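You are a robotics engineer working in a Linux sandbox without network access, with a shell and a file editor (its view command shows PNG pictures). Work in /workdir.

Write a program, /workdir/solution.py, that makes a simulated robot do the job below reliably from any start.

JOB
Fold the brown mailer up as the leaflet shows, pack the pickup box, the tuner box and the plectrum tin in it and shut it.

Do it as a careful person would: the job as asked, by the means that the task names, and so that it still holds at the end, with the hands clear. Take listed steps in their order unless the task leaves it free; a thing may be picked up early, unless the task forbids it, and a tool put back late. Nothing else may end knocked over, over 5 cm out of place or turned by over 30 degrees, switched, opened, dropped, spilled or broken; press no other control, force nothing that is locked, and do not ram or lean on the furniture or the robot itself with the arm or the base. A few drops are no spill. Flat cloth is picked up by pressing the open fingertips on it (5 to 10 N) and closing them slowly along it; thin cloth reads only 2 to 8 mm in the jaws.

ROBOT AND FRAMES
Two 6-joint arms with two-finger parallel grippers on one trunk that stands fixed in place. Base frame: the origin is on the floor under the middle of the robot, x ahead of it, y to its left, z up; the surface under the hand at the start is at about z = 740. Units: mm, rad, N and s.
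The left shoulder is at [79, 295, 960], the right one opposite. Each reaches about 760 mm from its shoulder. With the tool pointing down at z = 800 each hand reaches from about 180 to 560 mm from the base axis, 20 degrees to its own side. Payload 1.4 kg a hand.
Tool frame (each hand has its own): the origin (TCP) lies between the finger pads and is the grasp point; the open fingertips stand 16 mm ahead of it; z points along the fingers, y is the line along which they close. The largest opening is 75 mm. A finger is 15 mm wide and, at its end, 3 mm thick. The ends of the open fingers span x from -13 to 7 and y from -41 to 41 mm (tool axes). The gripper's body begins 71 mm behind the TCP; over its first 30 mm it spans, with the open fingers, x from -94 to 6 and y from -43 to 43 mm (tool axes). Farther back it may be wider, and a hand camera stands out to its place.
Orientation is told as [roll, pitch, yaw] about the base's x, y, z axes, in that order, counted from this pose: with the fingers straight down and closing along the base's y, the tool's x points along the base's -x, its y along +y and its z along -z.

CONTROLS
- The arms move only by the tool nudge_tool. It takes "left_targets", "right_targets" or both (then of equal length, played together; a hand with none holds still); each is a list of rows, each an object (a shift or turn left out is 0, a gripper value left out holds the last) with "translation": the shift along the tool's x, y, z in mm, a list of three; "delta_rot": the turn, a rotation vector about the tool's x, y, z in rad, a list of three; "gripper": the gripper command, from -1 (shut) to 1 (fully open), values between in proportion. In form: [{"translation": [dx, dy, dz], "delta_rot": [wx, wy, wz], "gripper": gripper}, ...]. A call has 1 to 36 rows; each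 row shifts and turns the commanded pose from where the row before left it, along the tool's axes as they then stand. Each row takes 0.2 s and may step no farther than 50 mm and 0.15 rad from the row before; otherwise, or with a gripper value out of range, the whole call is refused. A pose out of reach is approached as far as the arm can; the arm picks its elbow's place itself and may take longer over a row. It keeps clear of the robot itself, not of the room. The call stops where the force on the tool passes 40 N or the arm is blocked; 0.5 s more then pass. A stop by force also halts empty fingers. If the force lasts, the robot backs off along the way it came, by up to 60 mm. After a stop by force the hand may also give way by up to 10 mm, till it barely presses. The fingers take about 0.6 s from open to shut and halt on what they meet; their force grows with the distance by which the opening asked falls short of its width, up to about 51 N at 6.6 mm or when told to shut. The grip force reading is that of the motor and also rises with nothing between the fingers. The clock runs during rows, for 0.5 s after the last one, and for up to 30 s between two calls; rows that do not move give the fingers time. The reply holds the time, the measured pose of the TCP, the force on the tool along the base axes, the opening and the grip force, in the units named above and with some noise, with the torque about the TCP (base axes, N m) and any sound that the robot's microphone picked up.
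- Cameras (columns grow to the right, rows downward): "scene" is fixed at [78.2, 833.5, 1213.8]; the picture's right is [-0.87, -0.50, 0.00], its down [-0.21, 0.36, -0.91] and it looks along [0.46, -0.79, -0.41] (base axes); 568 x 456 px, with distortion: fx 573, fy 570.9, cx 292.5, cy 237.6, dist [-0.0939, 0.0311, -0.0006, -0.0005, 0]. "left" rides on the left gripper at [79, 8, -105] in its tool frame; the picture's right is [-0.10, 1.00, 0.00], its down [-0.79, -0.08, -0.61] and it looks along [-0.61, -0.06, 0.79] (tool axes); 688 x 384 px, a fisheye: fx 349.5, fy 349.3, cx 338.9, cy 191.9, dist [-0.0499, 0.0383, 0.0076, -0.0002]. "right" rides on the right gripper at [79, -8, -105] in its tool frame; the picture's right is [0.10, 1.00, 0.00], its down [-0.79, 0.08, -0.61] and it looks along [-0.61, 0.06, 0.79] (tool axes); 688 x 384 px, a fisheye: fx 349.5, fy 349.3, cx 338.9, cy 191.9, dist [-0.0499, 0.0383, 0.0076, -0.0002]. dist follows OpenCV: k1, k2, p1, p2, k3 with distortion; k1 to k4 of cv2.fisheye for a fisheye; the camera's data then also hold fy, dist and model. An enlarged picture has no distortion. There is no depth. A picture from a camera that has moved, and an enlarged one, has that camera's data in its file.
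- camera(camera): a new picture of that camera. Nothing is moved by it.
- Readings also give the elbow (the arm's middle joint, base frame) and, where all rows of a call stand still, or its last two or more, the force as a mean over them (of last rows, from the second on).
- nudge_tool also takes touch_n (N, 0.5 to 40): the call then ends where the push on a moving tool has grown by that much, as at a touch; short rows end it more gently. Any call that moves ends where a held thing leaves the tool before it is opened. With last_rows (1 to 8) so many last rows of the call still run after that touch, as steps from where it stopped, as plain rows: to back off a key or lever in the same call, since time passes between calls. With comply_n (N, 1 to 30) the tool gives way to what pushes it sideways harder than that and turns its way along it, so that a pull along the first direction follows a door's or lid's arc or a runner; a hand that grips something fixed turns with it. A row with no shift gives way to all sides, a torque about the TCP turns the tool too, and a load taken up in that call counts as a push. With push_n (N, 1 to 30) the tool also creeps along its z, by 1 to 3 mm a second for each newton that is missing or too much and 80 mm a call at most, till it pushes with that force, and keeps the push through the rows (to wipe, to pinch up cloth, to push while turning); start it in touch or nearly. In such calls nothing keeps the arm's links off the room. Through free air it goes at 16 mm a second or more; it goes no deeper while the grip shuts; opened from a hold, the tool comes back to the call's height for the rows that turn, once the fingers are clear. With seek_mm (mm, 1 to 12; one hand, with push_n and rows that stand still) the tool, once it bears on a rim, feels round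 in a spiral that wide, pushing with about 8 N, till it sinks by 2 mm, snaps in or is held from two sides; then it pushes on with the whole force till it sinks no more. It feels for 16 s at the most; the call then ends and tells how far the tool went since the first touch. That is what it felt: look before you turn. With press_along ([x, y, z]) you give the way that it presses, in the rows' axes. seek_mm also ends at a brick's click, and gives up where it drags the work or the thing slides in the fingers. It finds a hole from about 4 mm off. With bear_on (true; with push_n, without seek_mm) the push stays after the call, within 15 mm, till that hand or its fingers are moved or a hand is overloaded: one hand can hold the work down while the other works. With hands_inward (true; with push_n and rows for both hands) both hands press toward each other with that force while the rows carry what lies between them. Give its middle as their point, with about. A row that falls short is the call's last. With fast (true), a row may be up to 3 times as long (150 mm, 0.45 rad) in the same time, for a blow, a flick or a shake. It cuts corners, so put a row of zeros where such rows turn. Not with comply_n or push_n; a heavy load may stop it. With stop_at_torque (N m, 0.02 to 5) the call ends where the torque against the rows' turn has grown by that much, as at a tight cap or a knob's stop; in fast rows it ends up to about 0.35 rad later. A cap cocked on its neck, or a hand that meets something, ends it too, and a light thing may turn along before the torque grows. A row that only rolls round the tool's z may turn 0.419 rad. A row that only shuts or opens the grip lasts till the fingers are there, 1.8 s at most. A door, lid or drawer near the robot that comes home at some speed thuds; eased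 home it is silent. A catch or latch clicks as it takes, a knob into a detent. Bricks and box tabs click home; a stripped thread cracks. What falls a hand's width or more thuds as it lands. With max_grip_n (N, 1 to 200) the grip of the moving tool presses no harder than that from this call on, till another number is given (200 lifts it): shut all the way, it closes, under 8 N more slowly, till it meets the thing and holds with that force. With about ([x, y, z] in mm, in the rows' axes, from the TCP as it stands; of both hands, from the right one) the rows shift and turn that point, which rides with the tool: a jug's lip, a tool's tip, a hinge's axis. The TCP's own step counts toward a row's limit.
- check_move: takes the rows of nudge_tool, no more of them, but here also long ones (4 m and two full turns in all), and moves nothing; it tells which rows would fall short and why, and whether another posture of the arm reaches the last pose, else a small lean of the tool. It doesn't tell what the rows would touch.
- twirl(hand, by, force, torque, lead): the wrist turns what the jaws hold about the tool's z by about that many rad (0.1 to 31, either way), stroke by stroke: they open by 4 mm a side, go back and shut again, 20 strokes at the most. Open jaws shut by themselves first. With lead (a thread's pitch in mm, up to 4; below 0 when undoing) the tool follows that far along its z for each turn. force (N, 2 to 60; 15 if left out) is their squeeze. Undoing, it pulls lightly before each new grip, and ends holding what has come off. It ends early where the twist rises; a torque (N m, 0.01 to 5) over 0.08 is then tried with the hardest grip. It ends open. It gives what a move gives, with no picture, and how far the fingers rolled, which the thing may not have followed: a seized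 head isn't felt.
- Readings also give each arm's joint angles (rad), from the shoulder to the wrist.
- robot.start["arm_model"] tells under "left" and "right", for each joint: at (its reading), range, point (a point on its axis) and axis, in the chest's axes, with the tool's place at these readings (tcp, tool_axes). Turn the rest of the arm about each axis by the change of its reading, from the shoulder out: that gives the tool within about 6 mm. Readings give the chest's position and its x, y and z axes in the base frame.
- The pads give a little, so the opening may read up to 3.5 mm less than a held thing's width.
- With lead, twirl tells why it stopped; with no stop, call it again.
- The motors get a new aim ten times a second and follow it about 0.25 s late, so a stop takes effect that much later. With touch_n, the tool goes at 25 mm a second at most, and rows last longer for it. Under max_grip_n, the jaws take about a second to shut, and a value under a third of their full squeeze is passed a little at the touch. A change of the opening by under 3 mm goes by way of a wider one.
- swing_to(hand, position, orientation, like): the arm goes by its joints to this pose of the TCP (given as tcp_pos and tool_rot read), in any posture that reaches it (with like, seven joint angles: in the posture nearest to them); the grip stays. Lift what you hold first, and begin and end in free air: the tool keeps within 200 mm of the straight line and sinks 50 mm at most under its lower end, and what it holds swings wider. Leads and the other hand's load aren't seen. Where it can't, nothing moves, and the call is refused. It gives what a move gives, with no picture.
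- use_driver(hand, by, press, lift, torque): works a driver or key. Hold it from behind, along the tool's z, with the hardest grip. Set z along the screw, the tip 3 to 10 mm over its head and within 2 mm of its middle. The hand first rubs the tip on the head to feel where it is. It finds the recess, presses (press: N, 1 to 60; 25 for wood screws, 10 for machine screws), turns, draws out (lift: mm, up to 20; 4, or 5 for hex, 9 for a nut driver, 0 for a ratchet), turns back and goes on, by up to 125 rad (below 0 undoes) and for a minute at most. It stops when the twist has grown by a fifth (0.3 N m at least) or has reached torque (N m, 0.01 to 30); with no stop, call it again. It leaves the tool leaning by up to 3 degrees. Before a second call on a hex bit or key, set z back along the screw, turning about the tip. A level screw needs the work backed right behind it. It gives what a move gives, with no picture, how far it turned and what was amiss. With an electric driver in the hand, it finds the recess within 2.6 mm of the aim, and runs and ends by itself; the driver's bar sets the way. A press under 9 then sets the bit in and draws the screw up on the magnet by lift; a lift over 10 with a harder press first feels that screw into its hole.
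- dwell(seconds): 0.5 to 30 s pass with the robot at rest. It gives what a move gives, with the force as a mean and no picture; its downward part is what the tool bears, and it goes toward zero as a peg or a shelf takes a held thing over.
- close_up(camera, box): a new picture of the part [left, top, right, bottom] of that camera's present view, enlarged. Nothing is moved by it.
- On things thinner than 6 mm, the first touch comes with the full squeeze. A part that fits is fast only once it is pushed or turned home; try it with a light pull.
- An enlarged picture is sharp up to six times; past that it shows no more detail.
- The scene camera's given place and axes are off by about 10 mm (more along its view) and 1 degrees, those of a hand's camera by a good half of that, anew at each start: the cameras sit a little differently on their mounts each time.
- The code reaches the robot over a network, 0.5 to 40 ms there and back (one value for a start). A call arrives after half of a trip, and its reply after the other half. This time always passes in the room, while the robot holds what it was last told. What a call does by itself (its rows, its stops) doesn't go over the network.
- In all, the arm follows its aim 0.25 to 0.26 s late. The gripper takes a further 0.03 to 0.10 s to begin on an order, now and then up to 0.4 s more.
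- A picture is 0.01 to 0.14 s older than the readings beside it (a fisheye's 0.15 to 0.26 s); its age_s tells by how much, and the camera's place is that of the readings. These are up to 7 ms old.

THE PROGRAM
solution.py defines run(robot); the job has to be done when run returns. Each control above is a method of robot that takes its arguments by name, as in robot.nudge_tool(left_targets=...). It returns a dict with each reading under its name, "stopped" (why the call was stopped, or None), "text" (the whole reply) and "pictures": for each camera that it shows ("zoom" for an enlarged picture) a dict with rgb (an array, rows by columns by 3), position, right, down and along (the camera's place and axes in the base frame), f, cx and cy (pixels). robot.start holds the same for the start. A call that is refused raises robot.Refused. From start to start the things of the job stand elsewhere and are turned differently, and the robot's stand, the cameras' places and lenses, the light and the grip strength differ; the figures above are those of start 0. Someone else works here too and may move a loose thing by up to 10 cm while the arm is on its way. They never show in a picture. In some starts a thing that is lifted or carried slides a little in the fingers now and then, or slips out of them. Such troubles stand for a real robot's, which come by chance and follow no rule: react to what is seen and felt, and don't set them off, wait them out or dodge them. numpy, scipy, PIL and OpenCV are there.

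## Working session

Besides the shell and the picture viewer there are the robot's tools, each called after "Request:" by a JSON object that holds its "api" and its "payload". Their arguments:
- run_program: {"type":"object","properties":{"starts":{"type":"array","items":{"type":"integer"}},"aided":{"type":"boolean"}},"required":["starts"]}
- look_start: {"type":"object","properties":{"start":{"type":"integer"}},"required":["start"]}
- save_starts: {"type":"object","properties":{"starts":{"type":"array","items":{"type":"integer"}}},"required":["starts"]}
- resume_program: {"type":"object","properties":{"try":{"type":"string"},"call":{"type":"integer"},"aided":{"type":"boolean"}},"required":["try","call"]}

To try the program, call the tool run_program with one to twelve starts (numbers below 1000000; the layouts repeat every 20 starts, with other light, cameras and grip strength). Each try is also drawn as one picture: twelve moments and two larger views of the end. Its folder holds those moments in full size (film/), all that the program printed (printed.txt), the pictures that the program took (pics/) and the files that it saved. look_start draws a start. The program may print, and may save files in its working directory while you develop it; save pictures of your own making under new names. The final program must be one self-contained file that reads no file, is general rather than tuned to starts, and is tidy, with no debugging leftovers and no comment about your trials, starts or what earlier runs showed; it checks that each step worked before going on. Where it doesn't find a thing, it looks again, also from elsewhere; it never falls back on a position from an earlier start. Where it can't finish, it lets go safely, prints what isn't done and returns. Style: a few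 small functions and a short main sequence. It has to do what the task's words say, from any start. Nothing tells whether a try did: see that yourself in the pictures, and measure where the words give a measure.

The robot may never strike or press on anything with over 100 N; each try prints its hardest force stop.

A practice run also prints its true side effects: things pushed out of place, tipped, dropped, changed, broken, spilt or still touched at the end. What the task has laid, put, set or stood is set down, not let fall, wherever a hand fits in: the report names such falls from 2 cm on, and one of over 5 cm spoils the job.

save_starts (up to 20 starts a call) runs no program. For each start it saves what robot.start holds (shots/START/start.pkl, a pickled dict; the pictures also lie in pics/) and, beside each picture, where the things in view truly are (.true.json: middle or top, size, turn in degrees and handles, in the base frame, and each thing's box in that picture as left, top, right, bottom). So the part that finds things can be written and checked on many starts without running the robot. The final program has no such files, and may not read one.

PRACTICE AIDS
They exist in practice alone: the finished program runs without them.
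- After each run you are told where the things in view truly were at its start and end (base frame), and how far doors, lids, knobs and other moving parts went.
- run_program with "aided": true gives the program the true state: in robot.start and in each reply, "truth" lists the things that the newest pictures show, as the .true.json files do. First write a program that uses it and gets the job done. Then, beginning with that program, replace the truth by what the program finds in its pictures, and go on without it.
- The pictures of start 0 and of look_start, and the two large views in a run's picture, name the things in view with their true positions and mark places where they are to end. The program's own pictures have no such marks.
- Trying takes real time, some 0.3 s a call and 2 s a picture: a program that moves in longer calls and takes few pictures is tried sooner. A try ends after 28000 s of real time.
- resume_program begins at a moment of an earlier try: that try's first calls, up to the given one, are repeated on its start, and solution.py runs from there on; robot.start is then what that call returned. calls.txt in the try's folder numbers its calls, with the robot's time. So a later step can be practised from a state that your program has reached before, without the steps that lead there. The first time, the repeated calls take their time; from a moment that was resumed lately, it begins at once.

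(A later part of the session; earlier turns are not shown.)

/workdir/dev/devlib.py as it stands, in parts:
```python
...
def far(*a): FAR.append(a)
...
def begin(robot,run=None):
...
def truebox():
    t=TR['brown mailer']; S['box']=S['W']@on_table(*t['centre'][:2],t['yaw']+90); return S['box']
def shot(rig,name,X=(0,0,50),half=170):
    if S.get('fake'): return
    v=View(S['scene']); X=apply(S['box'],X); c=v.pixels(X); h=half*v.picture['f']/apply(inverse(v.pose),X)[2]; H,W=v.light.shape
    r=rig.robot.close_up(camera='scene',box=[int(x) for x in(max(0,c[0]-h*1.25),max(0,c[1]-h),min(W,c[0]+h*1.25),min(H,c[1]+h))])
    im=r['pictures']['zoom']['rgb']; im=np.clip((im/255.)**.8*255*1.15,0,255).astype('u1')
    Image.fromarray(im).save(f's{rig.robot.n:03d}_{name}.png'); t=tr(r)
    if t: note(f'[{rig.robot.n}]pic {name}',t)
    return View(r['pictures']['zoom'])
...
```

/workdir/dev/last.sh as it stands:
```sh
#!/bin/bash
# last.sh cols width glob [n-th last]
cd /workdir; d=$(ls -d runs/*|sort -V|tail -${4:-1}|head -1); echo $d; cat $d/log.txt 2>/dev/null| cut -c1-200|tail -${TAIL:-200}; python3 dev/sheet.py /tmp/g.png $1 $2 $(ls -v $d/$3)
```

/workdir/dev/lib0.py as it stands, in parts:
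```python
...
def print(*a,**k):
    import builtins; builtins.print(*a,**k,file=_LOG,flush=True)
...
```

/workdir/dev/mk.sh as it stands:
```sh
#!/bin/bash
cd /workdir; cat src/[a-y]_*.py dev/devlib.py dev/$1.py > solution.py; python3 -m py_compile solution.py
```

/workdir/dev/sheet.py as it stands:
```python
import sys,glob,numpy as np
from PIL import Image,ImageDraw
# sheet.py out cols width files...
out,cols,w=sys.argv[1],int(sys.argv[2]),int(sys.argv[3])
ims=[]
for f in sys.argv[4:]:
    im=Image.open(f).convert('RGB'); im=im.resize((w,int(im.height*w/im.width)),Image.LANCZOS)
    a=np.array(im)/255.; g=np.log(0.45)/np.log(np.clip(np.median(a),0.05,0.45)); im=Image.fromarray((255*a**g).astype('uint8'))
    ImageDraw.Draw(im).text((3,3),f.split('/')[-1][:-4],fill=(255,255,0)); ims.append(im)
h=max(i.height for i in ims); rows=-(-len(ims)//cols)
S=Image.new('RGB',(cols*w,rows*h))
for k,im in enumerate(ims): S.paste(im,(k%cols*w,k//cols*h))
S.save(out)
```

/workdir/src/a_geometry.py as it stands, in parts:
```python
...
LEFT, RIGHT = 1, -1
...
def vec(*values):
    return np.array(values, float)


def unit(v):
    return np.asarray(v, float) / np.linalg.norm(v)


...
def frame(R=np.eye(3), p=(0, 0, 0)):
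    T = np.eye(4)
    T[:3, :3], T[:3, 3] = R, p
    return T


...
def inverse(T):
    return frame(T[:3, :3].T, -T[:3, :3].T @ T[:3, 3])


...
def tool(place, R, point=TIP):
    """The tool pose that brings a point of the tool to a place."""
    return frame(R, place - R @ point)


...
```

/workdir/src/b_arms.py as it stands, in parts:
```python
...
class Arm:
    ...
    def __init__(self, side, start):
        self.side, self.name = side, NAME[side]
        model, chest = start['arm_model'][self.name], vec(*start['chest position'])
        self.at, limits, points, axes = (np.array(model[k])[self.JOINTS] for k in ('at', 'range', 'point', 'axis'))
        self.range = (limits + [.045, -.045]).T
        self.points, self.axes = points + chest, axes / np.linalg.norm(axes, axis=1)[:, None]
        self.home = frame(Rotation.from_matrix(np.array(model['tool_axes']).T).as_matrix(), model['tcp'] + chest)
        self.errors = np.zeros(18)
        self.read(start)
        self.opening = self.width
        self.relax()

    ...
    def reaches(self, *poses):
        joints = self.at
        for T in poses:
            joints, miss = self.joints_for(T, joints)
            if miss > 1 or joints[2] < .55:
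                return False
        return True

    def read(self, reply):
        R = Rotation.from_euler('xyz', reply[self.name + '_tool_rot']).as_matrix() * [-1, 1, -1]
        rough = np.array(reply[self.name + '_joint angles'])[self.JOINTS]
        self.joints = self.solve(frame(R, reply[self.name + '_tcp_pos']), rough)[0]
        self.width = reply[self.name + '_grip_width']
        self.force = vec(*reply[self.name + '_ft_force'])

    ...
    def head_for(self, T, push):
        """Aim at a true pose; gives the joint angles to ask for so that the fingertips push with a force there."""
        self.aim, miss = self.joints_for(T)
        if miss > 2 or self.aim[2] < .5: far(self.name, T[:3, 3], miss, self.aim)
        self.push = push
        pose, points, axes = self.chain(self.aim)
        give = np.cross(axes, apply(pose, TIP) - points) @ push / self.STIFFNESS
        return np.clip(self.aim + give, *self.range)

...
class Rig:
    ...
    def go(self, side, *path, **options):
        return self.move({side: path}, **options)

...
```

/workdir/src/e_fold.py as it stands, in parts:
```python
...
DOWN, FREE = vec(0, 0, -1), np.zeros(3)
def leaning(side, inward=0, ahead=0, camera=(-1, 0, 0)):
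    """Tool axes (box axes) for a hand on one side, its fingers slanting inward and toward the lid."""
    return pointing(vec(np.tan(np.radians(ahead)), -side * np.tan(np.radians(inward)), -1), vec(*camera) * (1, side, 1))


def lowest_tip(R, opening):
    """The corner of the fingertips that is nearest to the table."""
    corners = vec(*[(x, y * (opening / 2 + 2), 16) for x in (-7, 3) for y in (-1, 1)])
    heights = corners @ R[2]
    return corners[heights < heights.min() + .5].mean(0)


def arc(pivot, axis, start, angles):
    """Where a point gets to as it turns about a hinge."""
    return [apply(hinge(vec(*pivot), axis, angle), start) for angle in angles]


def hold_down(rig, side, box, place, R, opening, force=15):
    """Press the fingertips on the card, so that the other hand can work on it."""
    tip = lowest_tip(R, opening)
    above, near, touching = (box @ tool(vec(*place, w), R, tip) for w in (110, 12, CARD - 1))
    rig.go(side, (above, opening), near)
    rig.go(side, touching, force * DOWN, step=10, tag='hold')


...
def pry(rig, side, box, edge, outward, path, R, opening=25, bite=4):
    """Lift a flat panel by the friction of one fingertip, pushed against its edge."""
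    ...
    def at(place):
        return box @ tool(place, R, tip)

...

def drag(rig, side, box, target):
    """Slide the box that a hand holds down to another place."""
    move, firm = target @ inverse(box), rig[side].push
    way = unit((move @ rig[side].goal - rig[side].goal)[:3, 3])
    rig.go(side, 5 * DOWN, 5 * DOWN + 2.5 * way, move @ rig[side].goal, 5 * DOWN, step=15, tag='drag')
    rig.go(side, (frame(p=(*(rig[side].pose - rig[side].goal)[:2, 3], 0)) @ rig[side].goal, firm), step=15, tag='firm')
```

View /workdir/start0/pics/000_scene.png

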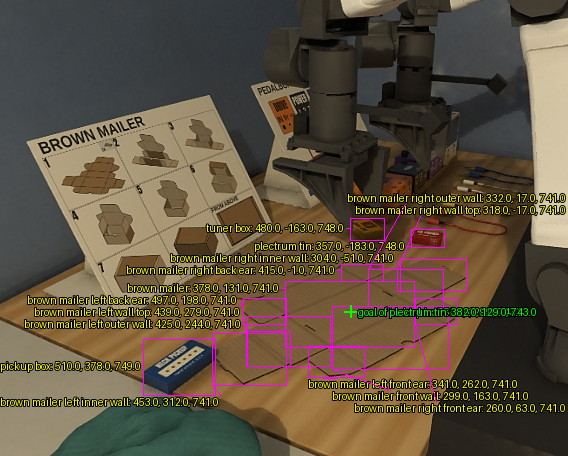

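```bash
cd /workdir && ls runs/017_start4 runs/017_start4/film && cat runs/017_start4/log.txt | cut -c1-220 && python3 -c "
import json
t=json.load(open('shots/4/pics/000_scene.true.json'))
print(json.dumps(t)[:5000])
"; python3 -c "
import pickle
s=pickle.load(open('/workdir/shots/4/start.pkl','rb'))
print(s['arm_model'])
"
```

```text
runs/017_start4:
calls.txt
film
film.png
hist.pkl
log.txt
pics
printed.txt
s044_pried.png
s046_arc.png
s048_arc.png
s050_arc.png
s052_back.png
solution.py

runs/017_start4/film:
00_64s.png
01_64s.png
02_70s.png
03_70s.png
04_77s.png
05_77s.png
06_83s.png
07_83s.png
08_89s.png
09_89s.png
10_92s.png
11_92s.png
resumed 36
[38]hold l:-20,45,5 e-0,3,2 F-1,2,17 w45 
[39]drag l:-67,38,8 e13,-4,4 F2,-0,6 w45 bm@322,20,742,5,0
[40]firm l:-65,41,6 e2,2,3 F-0,1,14 w45 
[41]above r:207,-93,23 e0,0,0 F-6,-1,1 w0 
   FAR 4 right [546.6 -50.2 815.6] 17.5 [0.4 1.3 0.5 1.2 1.2 0.3]
   STOP stopped in row 12 (right hand): the force on the tool passed its limit at 40 N (the readings are from after the stop); the commanded pose is now the measured one ['stops so far: 1, the hardest at 40 N', 'stopped 
[42]bite r:189,-87,6 e-15,1,6 F2,-1,3 w0 bm@306,24,741,4,0
   FAR 11 right [546.6 -50.2 755.6] 13.6 [0.4 1.4 0.5 1.1 1.2 0.3]
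[43]pried r:167,-82,74 e-26,4,3 F4,1,-1 w0 bm@303,25,742,4,0
   FAR 11 right [537.3 -51.  766.9] 7.7 [0.4 1.6 0.1 1.3 1.2 0.2]
[45]arc(30, 45) r:156,-90,9 e0,0,0 F-1,-1,0 w0 
   FAR 10 right [486.6 -56.  851.2] 145.6 [0.4 1.7 0.1 1.5 1.2 0.3]
   STOP stopped in row 4 (right hand): the force on the tool passed its limit at 40 N (the readings are from after the stop); the commanded pose is now the measured one ['stops so far: 2, the hardest at 40 N', 'stopped i
[47]arc(60, 75) r:103,-87,139 e1,-1,1 F1,0,0 w0 
[49]arc(90, 100) r:39,-88,143 e-0,-1,-2 F3,-0,-0 w0 
[51]back r:168,-84,84 e-3,2,-3 F-4,-2,0 w0 
{"time_s": 0.0, "things": [{"name": "brown mailer", "centre": [350.0, 23.0, 741.0], "size": [176.0, 103.0, 3.0], "yaw": -88.0, "tilt": 0, "foot_top_z": [740.0, 743.0], "box": [177, 291, 292, 349]}, {"name": "pickup box", "centre": [485.0, 279.0, 749.0], "size": [90.0, 44.0, 18.0], "yaw": 94.0, "tilt": 0, "foot_top_z": [740.0, 758.0], "box": [232, 243, 274, 266]}, {"name": "brown mailer inside", "top": [354.0, 23.0, 743.0], "size": [132.0, 76.0], "yaw": -88.0}, {"name": "tuner box", "centre": [460.0, -209.0, 748.0], "size": [64.0, 46.0, 17.0], "yaw": -97.0, "tilt": 0, "foot_top_z": [740.0, 757.0], "box": [361, 346, 424, 390]}, {"name": "plectrum tin", "centre": [578.0, -170.0, 748.0], "size": [59.0, 39.0, 16.0], "yaw": 2.0, "tilt": 0, "foot_top_z": [740.0, 756.0], "box": [424, 322, 476, 351]}, {"name": "brown mailer right inner wall", "centre": [355.0, -173.0, 741.0], "handles": [[356.0, -199.0, 741.0]], "moves": "turns", "axis": [-1.0, -0.03, 0.0], "pivot": [354.0, -140.0, 741.0], "now": -0.0, "shut_open": [90.0, 0.0], "box": [244, 356, 346, 402]}, {"name": "brown mailer right wall top", "centre": [354.0, -137.0, 741.0], "moves": "turns", "axis": [-1.0, -0.03, 0.0], "pivot":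 [354.0, -133.0, 741.0], "now": -0.0, "shut_open": [90.0, 0.0], "box": [241, 354, 318, 375]}, {"name": "brown mailer right outer wall", "centre": [353.0, -99.0, 741.0], "moves": "turns", "axis": [-1.0, -0.03, 0.0], "pivot": [352.0, -65.0, 741.0], "now": -0.0, "shut_open": [90.0, 0.0], "box": [218, 333, 319, 373]}, {"name": "red plug", "centre": [383.0, -325.0, 747.0], "size": [14.0, 14.0, 66.0], "yaw": -90.0, "tilt": 90, "foot_top_z": [740.0, 754.0], "box": [362, 428, 425, 454]}, {"name": "brown mailer right front ear", "centre": [269.0, -87.0, 741.0], "handles": [[273.0, -103.0, 741.0]], "moves": "turns", "axis": [-1.0, -0.03, 0.0], "pivot": [266.0, -64.0, 741.0], "now": -0.0, "shut_open": [90.0, 0.0], "box": [165, 346, 227, 373]}, {"name": "brown mailer right back ear", "centre": [437.0, -82.0, 741.0], "handles": [[434.0, -99.0, 741.0]], "moves": "turns", "axis": [-1.0, -0.03, 0.0], "pivot": [438.0, -59.0, 741.0], "now": 0.0, "shut_open": [90.0, 0.0], "box": [293, 324, 342, 347]}, {"name": "brown mailer left front ear", "centre": [263.0, 128.0, 741.0], "handles": [[266.0, 145.0, 741.0]], "moves": "turns", "axis": [1.0, 0.03, 0.0], "pivot": [261.0, 106.0, 741.0], "now": -0.0, "shut_open": [90.0, 0.0], "box": [131, 292, 175, 309]}, {"name": "red patch lead", "centre": [284.0, -355.0, 743.0], "corners": [[236.0, -335.0, 742.0], [237.0, -381.0, 742.0], [352.0, -385.0, 747.0], [352.0, -325.0, 747.0]], "top_z": 748.0, "box": [271, 446, 366, 481]}, {"name": "brown mailer front wall", "centre": [265.0, 21.0, 741.0], "moves": "turns", "axis": [-0.03, 1.0, 0.0], "pivot": [298.0, 22.0, 741.0], "now": 0.0, "shut_open": [90.0, 0.0], "box": [132, 301, 217, 359]}, {"name": "red plug", "centre": [383.0, -385.0, 747.0], "size": [14.0, 14.0, 66.0], "yaw": -90.0, "tilt": 90, "foot_top_z":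 [740.0, 754.0], "box": [411, 464, 469, 480]}, {"name": "brown mailer left outer wall", "centre": [346.0, 146.0, 741.0], "moves": "turns", "axis": [1.0, 0.03, 0.0], "pivot": [347.0, 111.0, 741.0], "now": -0.0, "shut_open": [90.0, 0.0], "box": [165, 278, 241, 302]}]}
{'left': {'at': [0.71087, 0.18134, 0.0, 1.51337, 1.4488, 1.568, 0.71105], 'range': [[-2.58309, 3.01942], [-1.53589, 2.05949], [0.0, 0.0], [0.03491, 3.05433], [-1.53589, 1.53589], [0.03491, 3.10669], [-2.05949, 2.05949]], 'point': [[60.0, 300.0, -40.9], [75.1, 286.9, 0.0], [75.1, 286.9, 0.0], [111.2, 255.9, 259.7], [301.0, 92.4, 289.0], [330.9, 66.7, 214.9], [300.8, 92.5, 179.7]], 'axis': [[0.0, 0.0, -1.0], [0.6525, 0.7578, 0.0], [0.0, 0.0, 0.0], [0.6525, 0.7578, 0.0], [0.6525, 0.7578, 0.0], [0.7578, -0.6525, -0.0019], [0.0033, 0.0009, 1.0]], 'slides': [False, False, False, False, False, False, False], 'tcp': [256.4, 92.3, 48.8], 'tool_axes': [[-1.0, -0.0002, 0.0033], [-0.0002, 1.0, -0.0009], [-0.0033, -0.0009, -1.0]]}, 'right': {'at': [0.32341, 0.29653, 0.0, 1.59645, 1.24634, 1.57184, 0.32428], 'range': [[-2.58309, 3.01942], [-1.53589, 2.05949], [0.0, 0.0], [0.03491, 3.05433], [-1.53589, 1.53589], [0.03491, 3.10669], [-2.05949, 2.05949]], 'point': [[60.0, -300.0, -40.9], [79.0, -293.6, 0.0], [79.0, -293.6, 0.0], [152.1, -269.1, 252.5], [390.5, -189.2, 231.8], [428.1, -176.6, 157.9], [390.7, -189.2, 122.5]], 'axis': [[0.0, 0.0, 1.0], [-0.3178, 0.9482, 0.0], [0.0, 0.0, 0.0], [-0.3178, 0.9482, 0.0], [-0.3178, 0.9482, 0.0], [-0.9482, -0.3178, -0.0024], [0.0026, -0.0003, -1.0]], 'slides': [False, False, False, False, False, False, False], 'tcp': [347.1, -189.2, -8.6], 'tool_axes': [[-1.0, 0.0009, -0.0026], [0.0009, 1.0, -0.0003], [0.0026, -0.0003, -1.0]]}}
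```

```bash
cd /workdir && ls runs/002_start0/pics runs/003_start0/pics runs/003_start0 runs/002_start0; python3 - <<'E'
import pickle
L=pickle.load(open('dev/lay.pkl','rb'))
print(type(L), (L.keys() if isinstance(L,dict) else len(L)))
E
cat dev/lay.py
```

```text
runs/002_start0:
calls.txt
film
film.png
pics
printed.txt
solution.py
z0.png
z1.png
z2.png
z3.png
z4.png
z5.png
z6.png

runs/002_start0/pics:
000_left.json
000_left.png
000_right.json
000_right.png
000_scene.json
000_scene.png
001_zoom.json
001_zoom.png
002_zoom.json
002_zoom.png
003_zoom.json
003_zoom.png
004_zoom.json
004_zoom.png
005_zoom.json
005_zoom.png
006_zoom.json
006_zoom.png
007_zoom.json
007_zoom.png

runs/003_start0:
calls.txt
film
film.png
pics
printed.txt
solution.py

runs/003_start0/pics:
000_left.json
000_left.png
000_right.json
000_right.png
000_scene.json
000_scene.png
<class 'dict'> dict_keys([0, 1, 2, 3, 4, 5, 6, 7, 8, 9, 10, 11, 12, 13, 14, 15, 16, 17, 18, 19])
import sys,pickle,json; sys.path.insert(0,'dev')
from vis import *
from PIL import Image
ims=[]; LAY={}
for i in range(20):
    T={}; L=[]
    for cam in ['scene','left','right']:
        th=json.load(open(f'shots/{i}/pics/000_{cam}.true.json'))['things']; T.update({t['name']:t for t in th}); L+=th
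    t=T['brown mailer']; c=np.array(t['centre'][:2]); yaw=(t['yaw']+90+180)%360-180; B=rz(yaw)[:2,:2]; LAY[i]=(c,yaw,T)
    im=np.full((300,380,3),255,'u1'); f=lambda X:np.int32(np.c_[190-np.array(X)[:,1]*.36,300-np.array(X)[:,0]*.36])
    H=np.array(HALF); H=np.vstack([H,H[::-1]*[1,-1]]); cv2.fillPoly(im,[f(H@B.T+c)],(200,170,130))
    for t in L:
        if 'mailer' in t['name'] and 'leaflet' not in t['name']: continue
        col={'pickup box':(0,0,255),'tuner box':(230,200,0),'plectrum tin':(255,0,0)}.get(t['name'],(90,90,90))
        if 'corners' in t: P=np.array(t['corners'])[:,:2]
        elif 'size' in t and 'centre' in t:
            sz=t['size'][:2] if t.get('tilt',0)<60 else t['size'][1:][::-1]
            P=np.array([[1,1],[1,-1],[-1,-1],[-1,1]])*sz/2@rz(t['yaw'])[:2,:2].T+t['centre'][:2]
        else: continue
        cv2.polylines(im,[f(P)],True,col,2 if col[0]!=90 else 1)
    for x in range(100,801,100): cv2.line(im,tuple(f([[x,520]])[0].tolist()),tuple(f([[x,500]])[0].tolist()),(0,0,0))
    for y in (300,-300): cv2.circle(im,tuple(f([[60,y]])[0].tolist()),int(560*.36),(0,200,0)); cv2.circle(im,tuple(f([[60,y]])[0].tolist()),5,(0,0,0))
    cv2.putText(im,f'{i}: {c[0]:.0f},{c[1]:.0f} {yaw:.0f}',(120,290),0,.5,(0,0,0)); ims.append(im)
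pickle.dump(LAY,open('dev/lay.pkl','wb'))
print(sorted({n for i in LAY for n in LAY[i][2] if 'brown mailer ' not in n}))
Image.fromarray(np.vstack([np.hstack(ims[k:k+5]) for k in range(0,20,5)])).save('/tmp/g.png')
```

```bash
cd /workdir && python3 dev/sheet.py /tmp/g.png 3 640 runs/002_start0/z[1-6].png
```

```text
(no output)
```

View /tmp/g.png

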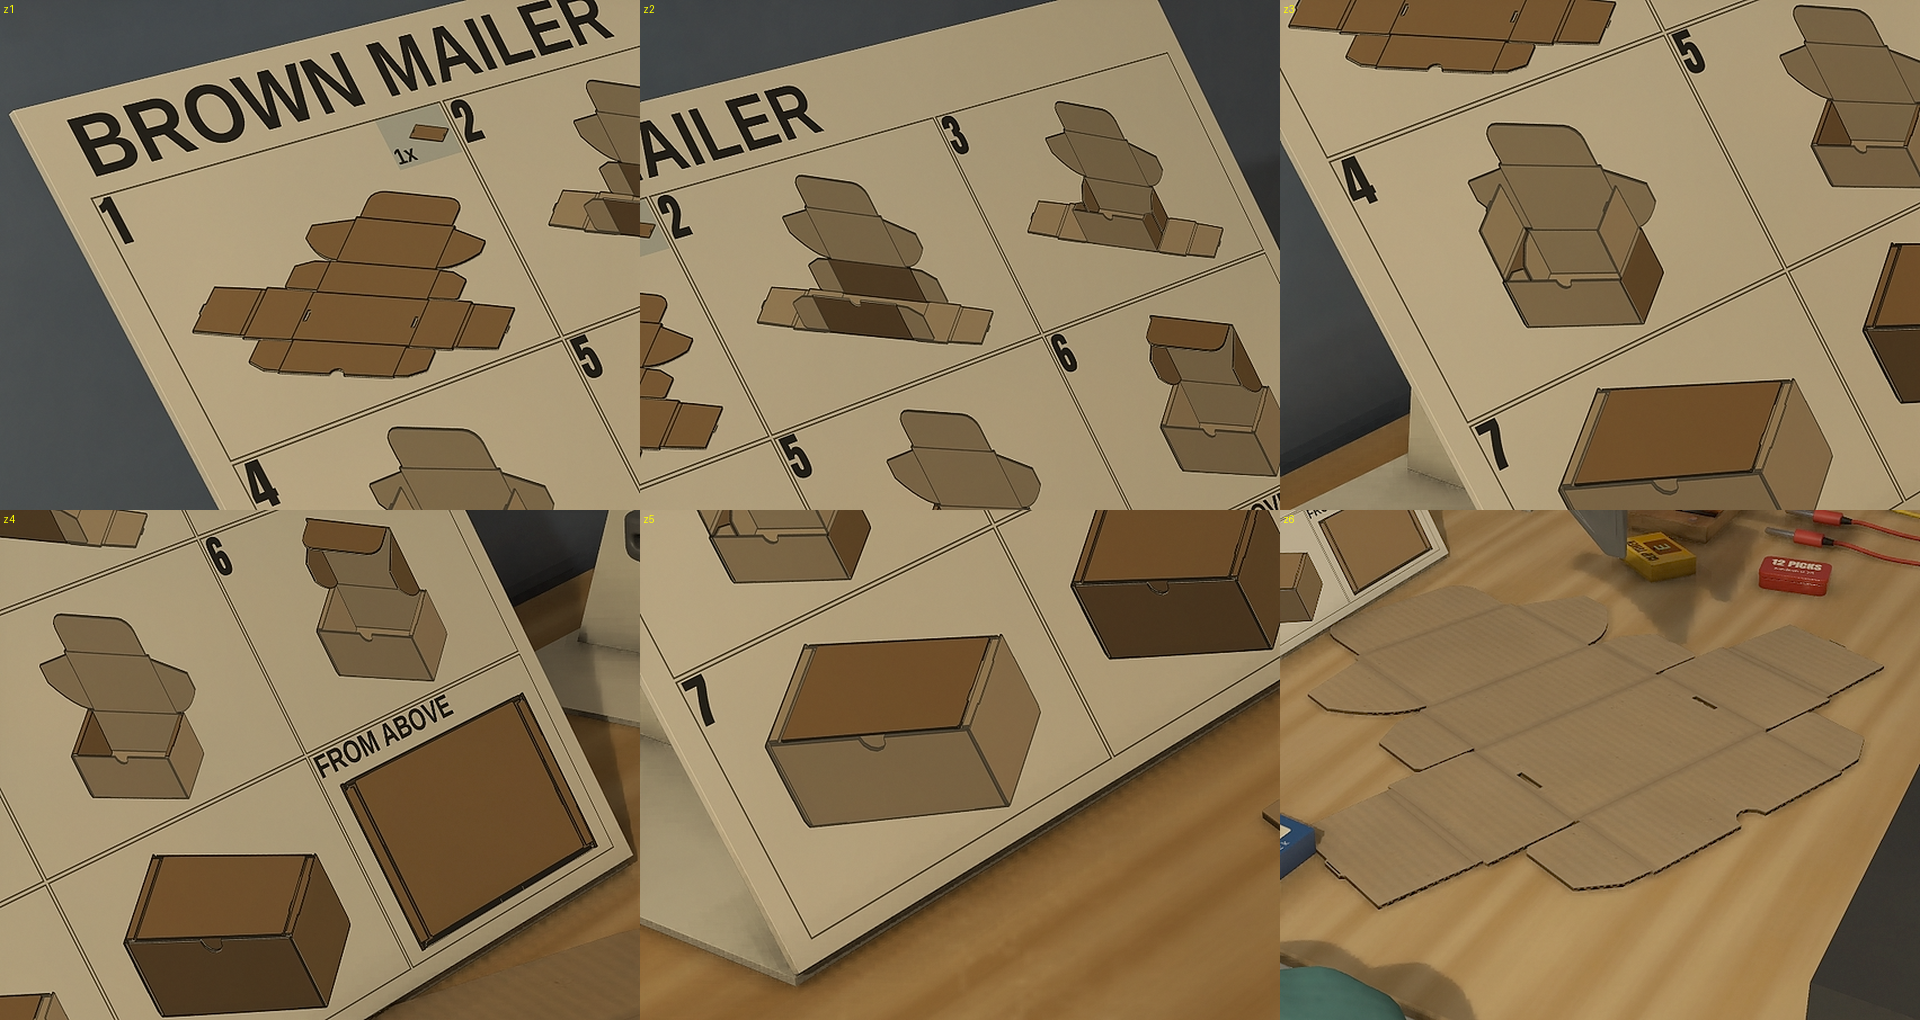

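```bash
cd /workdir && python3 dev/lay.py
```

```text
['brown mailer', 'pickup box', 'plectrum tin', 'red patch lead', 'red plug', 'tuner box', 'white plug', 'yellow plug', 'yellow power lead']
```

View /tmp/g.png

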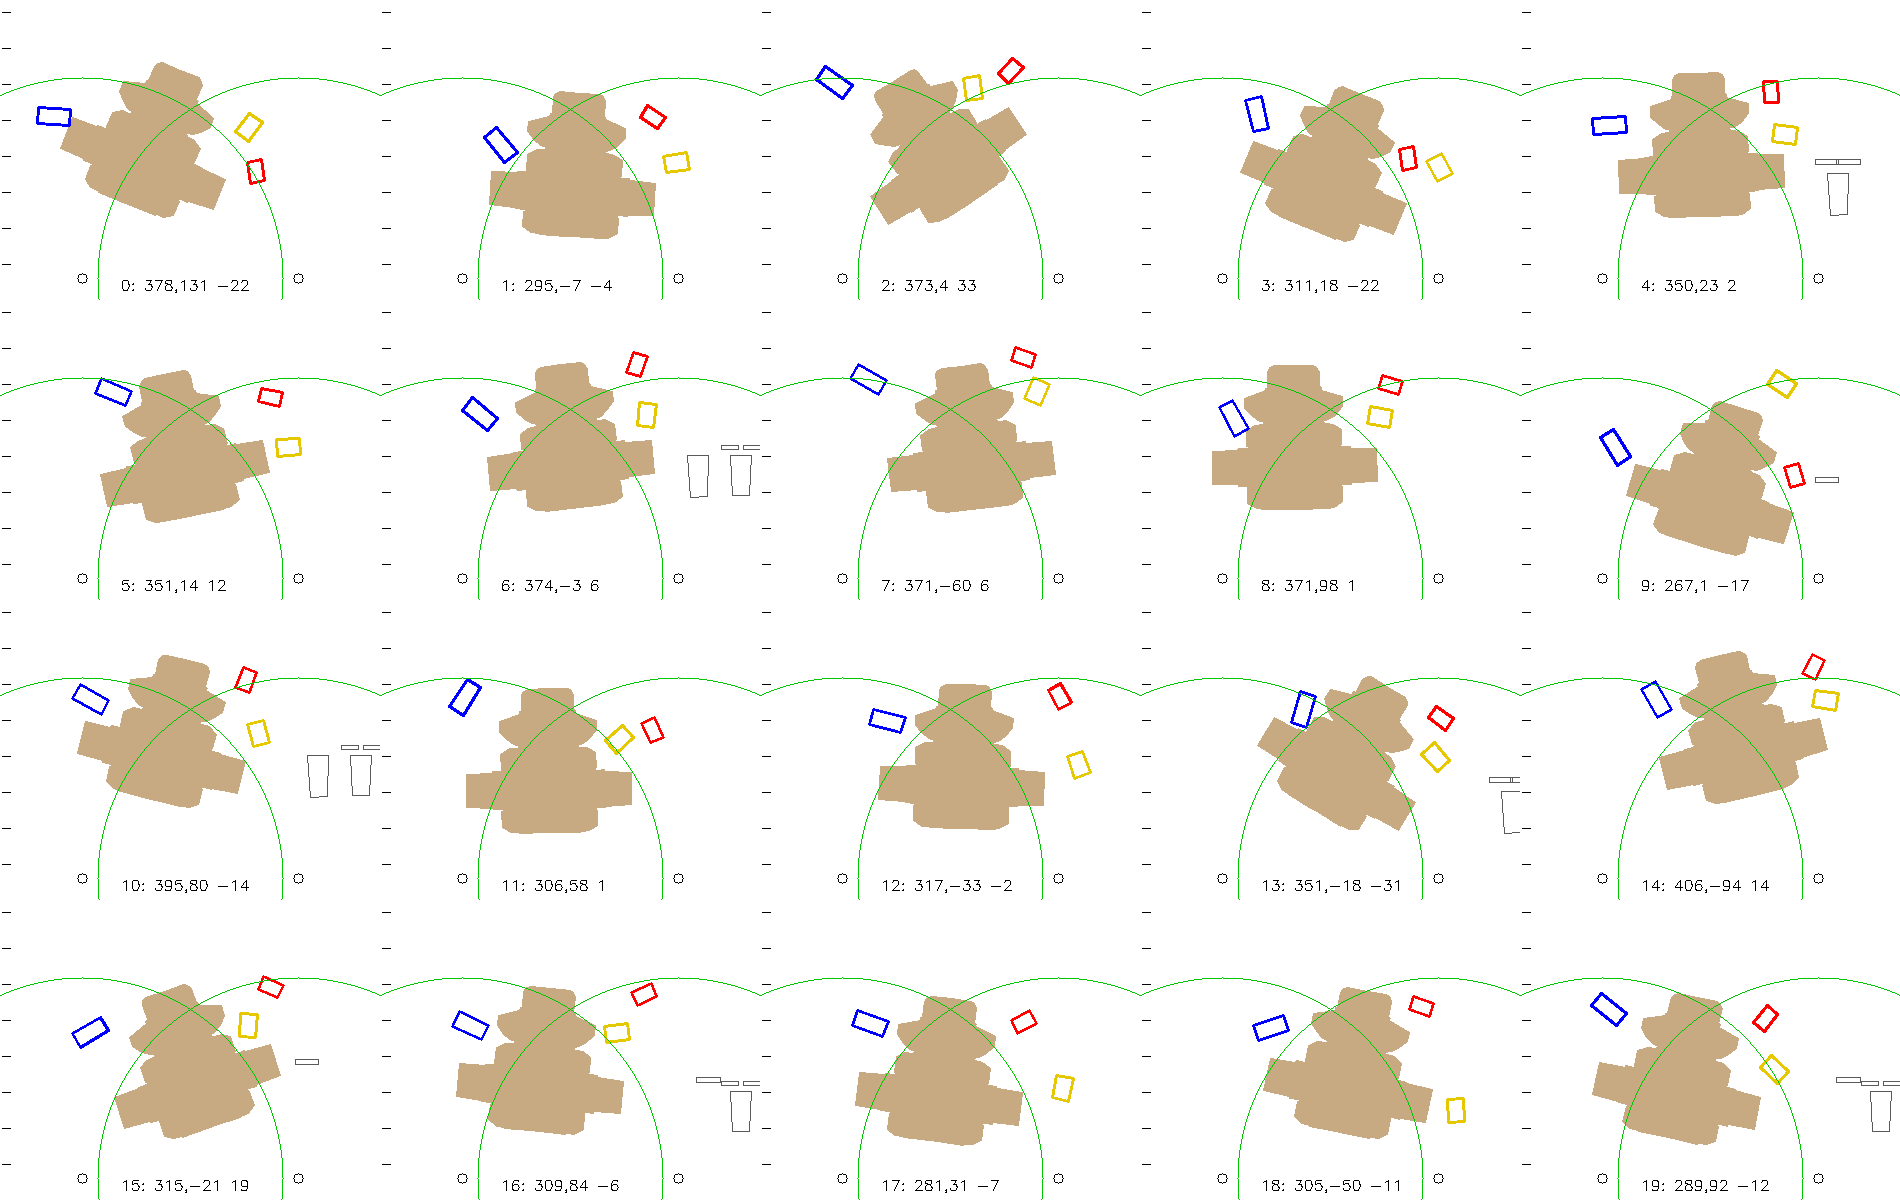

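```bash
cd /workdir && python3 - <<'E'
import re
p='src/b_arms.py'; s=open(p).read()
s=s.replace("""        self.range = (limits + [.045, -.045]).T
""","""        self.range = (limits + [.045, -.045]).T
        self.range[0, 2] = .45
""")
s=s.replace("if miss > 1 or joints[2] < .55:","if miss > 1:")
s=s.replace("if miss > 2 or self.aim[2] < .5: far(","if miss > 2: far(")
open(p,'w').write(s)
p='src/e_fold.py'; s=open(p).read()
i=s.index('def drag(')
s=s[:i]+'''def drag(rig, side, box, target):
    """Slide the box that a hand holds down to another place."""
    move, firm = target @ inverse(box), rig[side].push
    way = unit((move @ rig[side].goal - rig[side].goal)[:3, 3])
    rig.go(side, 12 * DOWN + 5 * way, move @ rig[side].goal, step=15, tag='drag')
    rig.go(side, (frame(p=(*(rig[side].pose - rig[side].goal)[:2, 3], 0)) @ rig[side].goal, firm), step=15, tag='firm')


'''
open(p,'w').write(s)
E
cat > dev/e6.py <<'E'
def run(robot):
    rig=begin(robot,'014_start4'); B=S['box']; s=RIGHT
    hold_down(rig,-s,B,(-20,-s*45),leaning(-s,25,0,(0,1,0)),45)
    drag(rig,-s,B,B@frame(p=(-65,0,0))); shot(rig,'dragged',(60,0,0),250); B=truebox() if not S.get('fake') else B@frame(p=(-65,0,0))
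    R=leaning(s,25,-10,(0,1,0))
    pry(rig,s,B,(207,s*90),(.95,s*.3),arc((51.5,0,1.5),(0,-1,0),(207,s*90,0),(4,10,18,26)),R,35)
    shot(rig,'pried',(120,0,60),200)
    tip=lowest_tip(R,35)
    for a in ((35,45),(60,75),(90,100)):
        rig.go(s,*[(B@tool(p,R,tip),FREE) for p in arc((51.5,0,1.5),(0,-1,0),(185,s*84,-8),a)],step=20,tag=f'arc{a}')
        shot(rig,'arc',(60,0,100),200)
    rig.go(s,*[B@tool(p,R,tip) for p in arc((51.5,0,1.5),(0,-1,0),(185,s*84,-8),(85,70,55,40))],step=20,tag=f'back')
    shot(rig,'back',(60,0,100),200)
E
dev/mk.sh e6 && python3 dev/fake.py 014_start4 36
```

```text
dry run done [47]back r:76,-81,85 e-0,-0,-0
```

Request:
{"api": "resume_program", "payload": {"try": "014_start4", "call": 36, "aided": true}}

```text
start 4: the program ran to its end; ended at 90 s after 17 calls; force stops 0; side effects: parts mailer front is still touched; picture: runs/018_start4/film.png
truly, at the start (base frame, mm): brown mailer middle [350.0, 23.0, 741.0], turned -88.0 degrees; pickup box middle [485.0, 279.0, 749.0], turned 94.0 degrees; brown mailer inside top [354.0, 23.0, 743.0], turned -88.0 degrees; tuner box middle [460.0, -209.0, 748.0], turned -97.0 degrees; plectrum tin middle [578.0, -170.0, 748.0], turned 2.0 degrees; brown mailer right inner wall middle [355.0, -173.0, 741.0], turned to -0.0 degrees (shut 90.0, open 0.0); brown mailer right wall top middle [354.0, -137.0, 741.0], turned to -0.0 degrees (shut 90.0, open 0.0); brown mailer right outer wall middle [353.0, -99.0, 741.0], turned to -0.0 degrees (shut 90.0, open 0.0); red plug middle [383.0, -325.0, 747.0], turned -90.0 degrees; brown mailer right front ear middle [269.0, -87.0, 741.0], turned to -0.0 degrees (shut 90.0, open 0.0); brown mailer right back ear middle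 [437.0, -82.0, 741.0], turned to 0.0 degrees (shut 90.0, open 0.0); brown mailer left front ear middle [263.0, 128.0, 741.0], turned to -0.0 degrees (shut 90.0, open 0.0); red patch lead middle [284.0, -355.0, 743.0]; brown mailer front wall middle [265.0, 21.0, 741.0], turned to 0.0 degrees (shut 90.0, open 0.0); red plug middle [383.0, -385.0, 747.0], turned -90.0 degrees; brown mailer left outer wall middle [346.0, 146.0, 741.0], turned to -0.0 degrees (shut 90.0, open 0.0)
truly, at the end (base frame, mm): brown mailer middle [311.0, 18.0, 742.0], turned -85.0 degrees; pickup box middle [485.0, 279.0, 749.0], turned 94.0 degrees; brown mailer inside top [315.0, 19.0, 743.0], turned -85.0 degrees; tuner box middle [460.0, -209.0, 748.0], turned -97.0 degrees; plectrum tin middle [578.0, -170.0, 748.0], turned 2.0 degrees; brown mailer front wall middle [226.0, 12.0, 741.0], turned to 0.0 degrees (shut 90.0, open 0.0); brown mailer left front ear middle [219.0, 119.0, 742.0], turned to 0.1 degrees (shut 90.0, open 0.0); brown mailer left outer wall middle [302.0, 141.0, 742.0], turned to 0.0 degrees (shut 90.0, open 0.0); brown mailer right lid wing middle [488.0, -70.0, 742.0], turned to -0.0 degrees (shut 90.0, open 0.0); brown mailer left wall top middle [299.0, 178.0, 742.0], turned to -0.0 degrees (shut 90.0, open 0.0); brown mailer right back ear middle [404.0, -82.0, 742.0], turned to 0.0 degrees (shut 90.0, open 0.0); brown mailer back wall middle [397.0, 25.0, 742.0], turned to -0.0 degrees (shut 90.0, open 0.0); brown mailer left back ear middle [387.0, 132.0, 742.0], turned to 0.0 degrees (shut 90.0, open 0.0); brown mailer lid middle [480.0, 32.0, 742.0], turned to 0.0 degrees (shut 90.0, open 0.0); brown mailer left inner wall middle [296.0, 214.0, 742.0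], turned to 0.0 degrees (shut 90.0, open 0.0); brown mailer tuck flap middle [560.0, 38.0, 742.0], turned to 0.0 degrees (shut 90.0, open 0.0)
truly, parts that move: brown mailer right inner wall turns from 90 (shut) to 0 (open) degrees: -0 at the start, -0 to -0 on the way, -0 at the end; brown mailer right wall top turns from 90 (shut) to 0 (open) degrees: -0 at the start, -0.1 to -0 on the way, -0.1 at the end; brown mailer right outer wall turns from 90 (shut) to 0 (open) degrees: -0 at the start, -0 to 0.1 on the way, 0.1 at the end; brown mailer right front ear turns from 90 (shut) to 0 (open) degrees: -0 at the start, -0 to 0.1 on the way, 0.1 at the end; brown mailer right back ear turns from 90 (shut) to 0 (open) degrees: 0 at the start, 0 to 0 on the way, 0 at the end; brown mailer left front ear turns from 90 (shut) to 0 (open) degrees: -0 at the start, -0 to 0.1 on the way, 0.1 at the end; brown mailer front wall turns from 90 (shut) to 0 (open) degrees: 0 at the start, 0 to 0 on the way, 0 at the end; brown mailer left outer wall turns from 90 (shut) to 0 (open) degrees: -0 at the start, -0 to -0 on the way, 0 at the end
```

```bash
cd /workdir && dev/last.sh 3 560 's[0-9]*.png'
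```

```text
runs/018_start4
resumed 36
[38]hold l:-21,46,5 e-1,3,2 F0,1,17 w45 
[39]drag l:-78,43,5 e6,1,2 F5,-0,13 w44 bm@312,18,742,5,0
[40]firm l:-74,41,6 e4,-2,3 F2,0,15 w45 bm@311,18,742,5,0
[42]above r:197,-92,17 e0,-2,2 F-4,-1,0 w35 
   FAR 1 right [515.1 -58.4 818.9] 14.3 [ 0.4  1.3  0.4  1.4  1.1 -1.2]
[43]bite r:187,-89,7 e-1,-2,2 F4,-2,3 w35 
[44]pried r:145,-82,73 e-26,5,-1 F7,2,-0 w35 
[46]arc(35, 45) r:135,-82,92 e1,-0,-2 F5,1,-1 w35 
[48]arc(60, 75) r:77,-82,133 e1,-0,0 F4,2,0 w35 
[50]arc(90, 100) r:19,-82,138 e1,-0,-1 F4,2,-0 w35 
[52]back r:142,-80,87 e1,1,2 F-4,-1,-0 w35 
```

View /tmp/g.png

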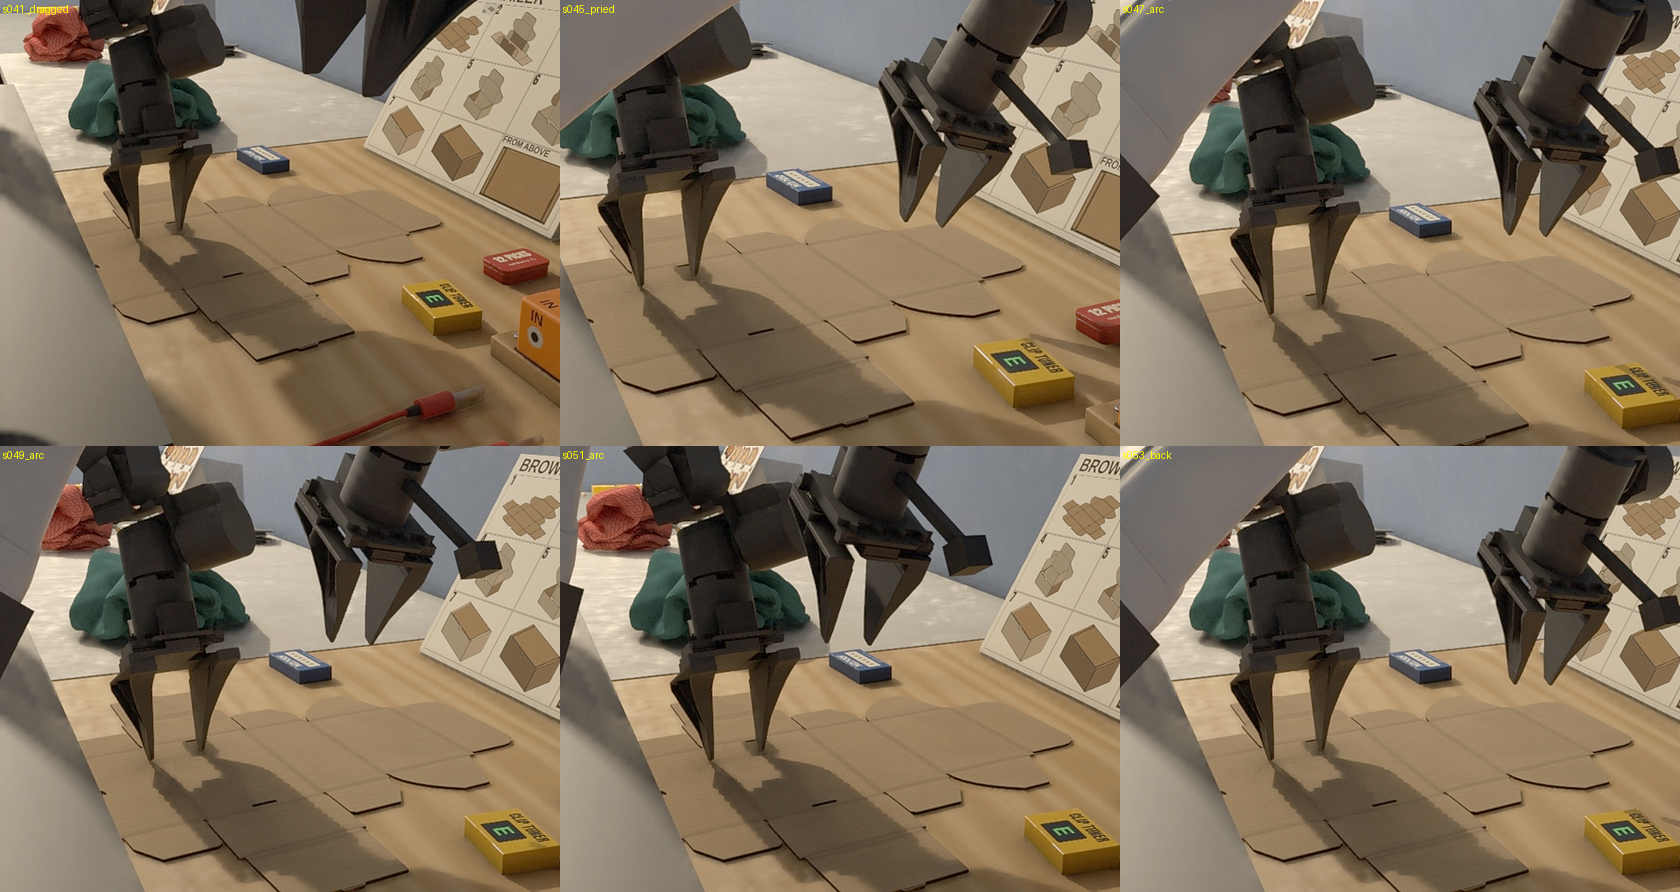

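```bash
cd /workdir && cat > dev/e7.py <<'E'
def run(robot):
    rig=begin(robot,'014_start4'); B=S['box']; s=RIGHT
    shot(rig,'all',(60,0,0),300)
    hold_down(rig,-s,B,(-10,-s*45),leaning(-s,25,0,(0,1,0)),45,12)
    g=rig[-s].goal; way=-B[:3,0]
    for d in range(8,97,8): rig.go(-s,frame(p=way*d)@g,step=8,tag=f'd{d}')
    rig.go(-s,(frame(p=(*(rig[-s].pose - rig[-s].goal)[:2, 3], 0)) @ rig[-s].goal, 15*DOWN), step=15, tag='firm')
    shot(rig,'dragged',(60,0,0),250); B=truebox() if not S.get('fake') else B@frame(p=(-65,0,0))
    R=leaning(s,10,-15,(0,1,0)); tip=lowest_tip(R,25); at=lambda *p:B@tool(vec(*p),R,tip)
    rig.go(s,(at(216,s*92,50),25),at(216,s*92,8),tag='above')
    for w in (4,1,-2,-5,-8): rig.go(s,at(216,s*92,w),tag=f'w{w}')
    for u in (212,208,204,196,188,180): rig.go(s,at(u,s*(92+(u-216)*.3),-6),step=4,tag=f'u{u}')
    shot(rig,'bite',(200,s*90,10),60)
    for w in (-2,2,5,8,12,16,22,30): rig.go(s,at(180,s*81,w),step=4,tag=f'w{w}')
    shot(rig,'pried',(160,s*50,30),120)
E
dev/mk.sh e7 && python3 dev/fake.py 014_start4 36
```

```text
[52]above r:102,-107,-24 e-3,-2,-2 F0,0,0 w25     FAR 3 right [491.6 -61.1 809.5] 53.8 [ 0.5  1.4  0.4  1.5  1.3 -1.1]
[53]w4 r:101,-108,-27 e-3,-2,-2 F0,0,0 w25     FAR 2 right [491.6 -61.1 763.5] 50.8 [ 0.5  1.5  0.4  1.5  1.3 -1.1]
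[54]w1 r:100,-108,-29 e-3,-2,-2 F0,0,0 w25     FAR 2 right [491.6 -61.1 760.5] 51.2 [ 0.5  1.5  0.4  1.5  1.3 -1.1]
[55]w-2 r:99,-109,-31 e-3,-2,-2 F0,0,0 w25     FAR 2 right [491.6 -61.1 757.5] 51.6 [ 0.5  1.5  0.4  1.5  1.3 -1.1]
[56]w-5 r:98,-109,-33 e-3,-2,-2 F0,0,0 w25     FAR 2 right [491.6 -61.1 754.5] 52.1 [ 0.5  1.5  0.4  1.5  1.3 -1.1]
[57]w-8 r:97,-110,-35 e-3,-2,-2 F0,0,0 w25     FAR 2 right [491.6 -61.1 751.5] 52.7 [ 0.5  1.5  0.4  1.5  1.3 -1.1]
[58]u212 r:99,-106,-28 e-3,-2,-2 F0,0,0 w25     FAR 13 right [487.6 -60.  753.5] 44.4 [ 0.5  1.5  0.4  1.5  1.3 -1.1]
[59]u208 r:101,-102,-22 e-3,-2,-2 F0,0,0 w25     FAR 10 right [483.6 -58.9 753.5] 35.3 [ 0.5  1.5  0.4  1.5  1.3 -1.1]
[60]u204 r:108,-95,-14 e-3,-2,-2 F0,0,0 w25     FAR 8 right [479.5 -57.8 753.5] 19.8 [ 0.5  1.4  0.4  1.4  1.3 -1.1]
dry run done [71]w30 r:101,-78,34 e-0,-0,0 
```

Request:
{"api": "resume_program", "payload": {"try": "014_start4", "call": 36, "aided": true}}

```text
start 4: the program ran to its end; ended at 157 s after 39 calls; force stops 0; side effects: parts mailer is still touched; parts mailer front is still touched; parts mailer right dust is still touched; picture: runs/019_start4/film.png
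truly, at the start (base frame, mm): brown mailer middle [350.0, 23.0, 741.0], turned -88.0 degrees; pickup box middle [485.0, 279.0, 749.0], turned 94.0 degrees; brown mailer inside top [354.0, 23.0, 743.0], turned -88.0 degrees; tuner box middle [460.0, -209.0, 748.0], turned -97.0 degrees; plectrum tin middle [578.0, -170.0, 748.0], turned 2.0 degrees; brown mailer right inner wall middle [355.0, -173.0, 741.0], turned to -0.0 degrees (shut 90.0, open 0.0); brown mailer right wall top middle [354.0, -137.0, 741.0], turned to -0.0 degrees (shut 90.0, open 0.0); brown mailer right outer wall middle [353.0, -99.0, 741.0], turned to -0.0 degrees (shut 90.0, open 0.0); red plug middle [383.0, -325.0, 747.0], turned -90.0 degrees; brown mailer right front ear middle [269.0, -87.0, 741.0], turned to -0.0 degrees (shut 90.0, open 0.0); brown mailer right back ear middle [437.0, -82.0, 741.0], turned to 0.0 degrees (shut 90.0, open 0.0); brown mailer left front ear middle [263.0, 128.0, 741.0], turned to -0.0 degrees (shut 90.0, open 0.0); red patch lead middle [284.0, -355.0, 743.0]; brown mailer front wall middle [265.0, 21.0, 741.0], turned to 0.0 degrees (shut 90.0, open 0.0); red plug middle [383.0, -385.0, 747.0], turned -90.0 degrees; brown mailer left outer wall middle [346.0, 146.0, 741.0], turned to -0.0 degrees (shut 90.0, open 0.0)
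truly, at the end (base frame, mm): brown mailer middle [323.0, 21.0, 742.0], turned -77.0 degrees; pickup box middle [485.0, 279.0, 749.0], turned 94.0 degrees; brown mailer inside top [327.0, 22.0, 743.0], turned -77.0 degrees; tuner box middle [460.0, -209.0, 748.0], turned -97.0 degrees; plectrum tin middle [578.0, -170.0, 748.0], turned 2.0 degrees; brown mailer right lid wing middle [510.0, -40.0, 742.0], turned to -0.2 degrees (shut 90.0, open 0.0); brown mailer right back ear middle [429.0, -65.0, 742.0], turned to 0.3 degrees (shut 90.0, open 0.0); brown mailer front wall middle [240.0, 2.0, 742.0], turned to 0.2 degrees (shut 90.0, open 0.0); brown mailer left outer wall middle [295.0, 141.0, 742.0], turned to 0.0 degrees (shut 90.0, open 0.0); brown mailer left front ear middle [217.0, 108.0, 742.0], turned to 0.1 degrees (shut 90.0, open 0.0); brown mailer left wall top middle [287.0, 177.0, 742.0], turned to -0.0 degrees (shut 90.0, open 0.0); brown mailer back wall middle [406.0, 41.0, 742.0], turned to -0.1 degrees (shut 90.0, open 0.0); brown mailer lid middle [488.0, 59.0, 742.0], turned to 0.2 degrees (shut 90.0, open 0.0); brown mailer left back ear middle [381.0, 145.0, 742.0], turned to 0.0 degrees (shut 90.0, open 0.0); brown mailer right outer wall middle [350.0, -98.0, 742.0], turned to 0.1 degrees (shut 90.0, open 0.0); brown mailer right wall top middle [359.0, -134.0, 742.0], turned to -0.1 degrees (shut 90.0, open 0.0)
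truly, parts that move: brown mailer right inner wall turns from 90 (shut) to 0 (open) degrees: -0 at the start, -0 to -0 on the way, -0 at the end; brown mailer right wall top turns from 90 (shut) to 0 (open) degrees: -0 at the start, -0.1 to -0 on the way, -0.1 at the end; brown mailer right outer wall turns from 90 (shut) to 0 (open) degrees: -0 at the start, -0 to 0.2 on the way, 0.1 at the end; brown mailer right front ear turns from 90 (shut) to 0 (open) degrees: -0 at the start, -0 to -0 on the way, 0 at the end; brown mailer right back ear turns from 90 (shut) to 0 (open) degrees: 0 at the start, 0 to 0.3 on the way, 0.3 at the end; brown mailer left front ear turns from 90 (shut) to 0 (open) degrees: -0 at the start, -0 to 0.1 on the way, 0.1 at the end; brown mailer front wall turns from 90 (shut) to 0 (open) degrees: 0 at the start, 0 to 0.2 on the way, 0.2 at the end; brown mailer left outer wall turns from 90 (shut) to 0 (open) degrees: -0 at the start, -0 to -0 on the way, 0 at the end
```

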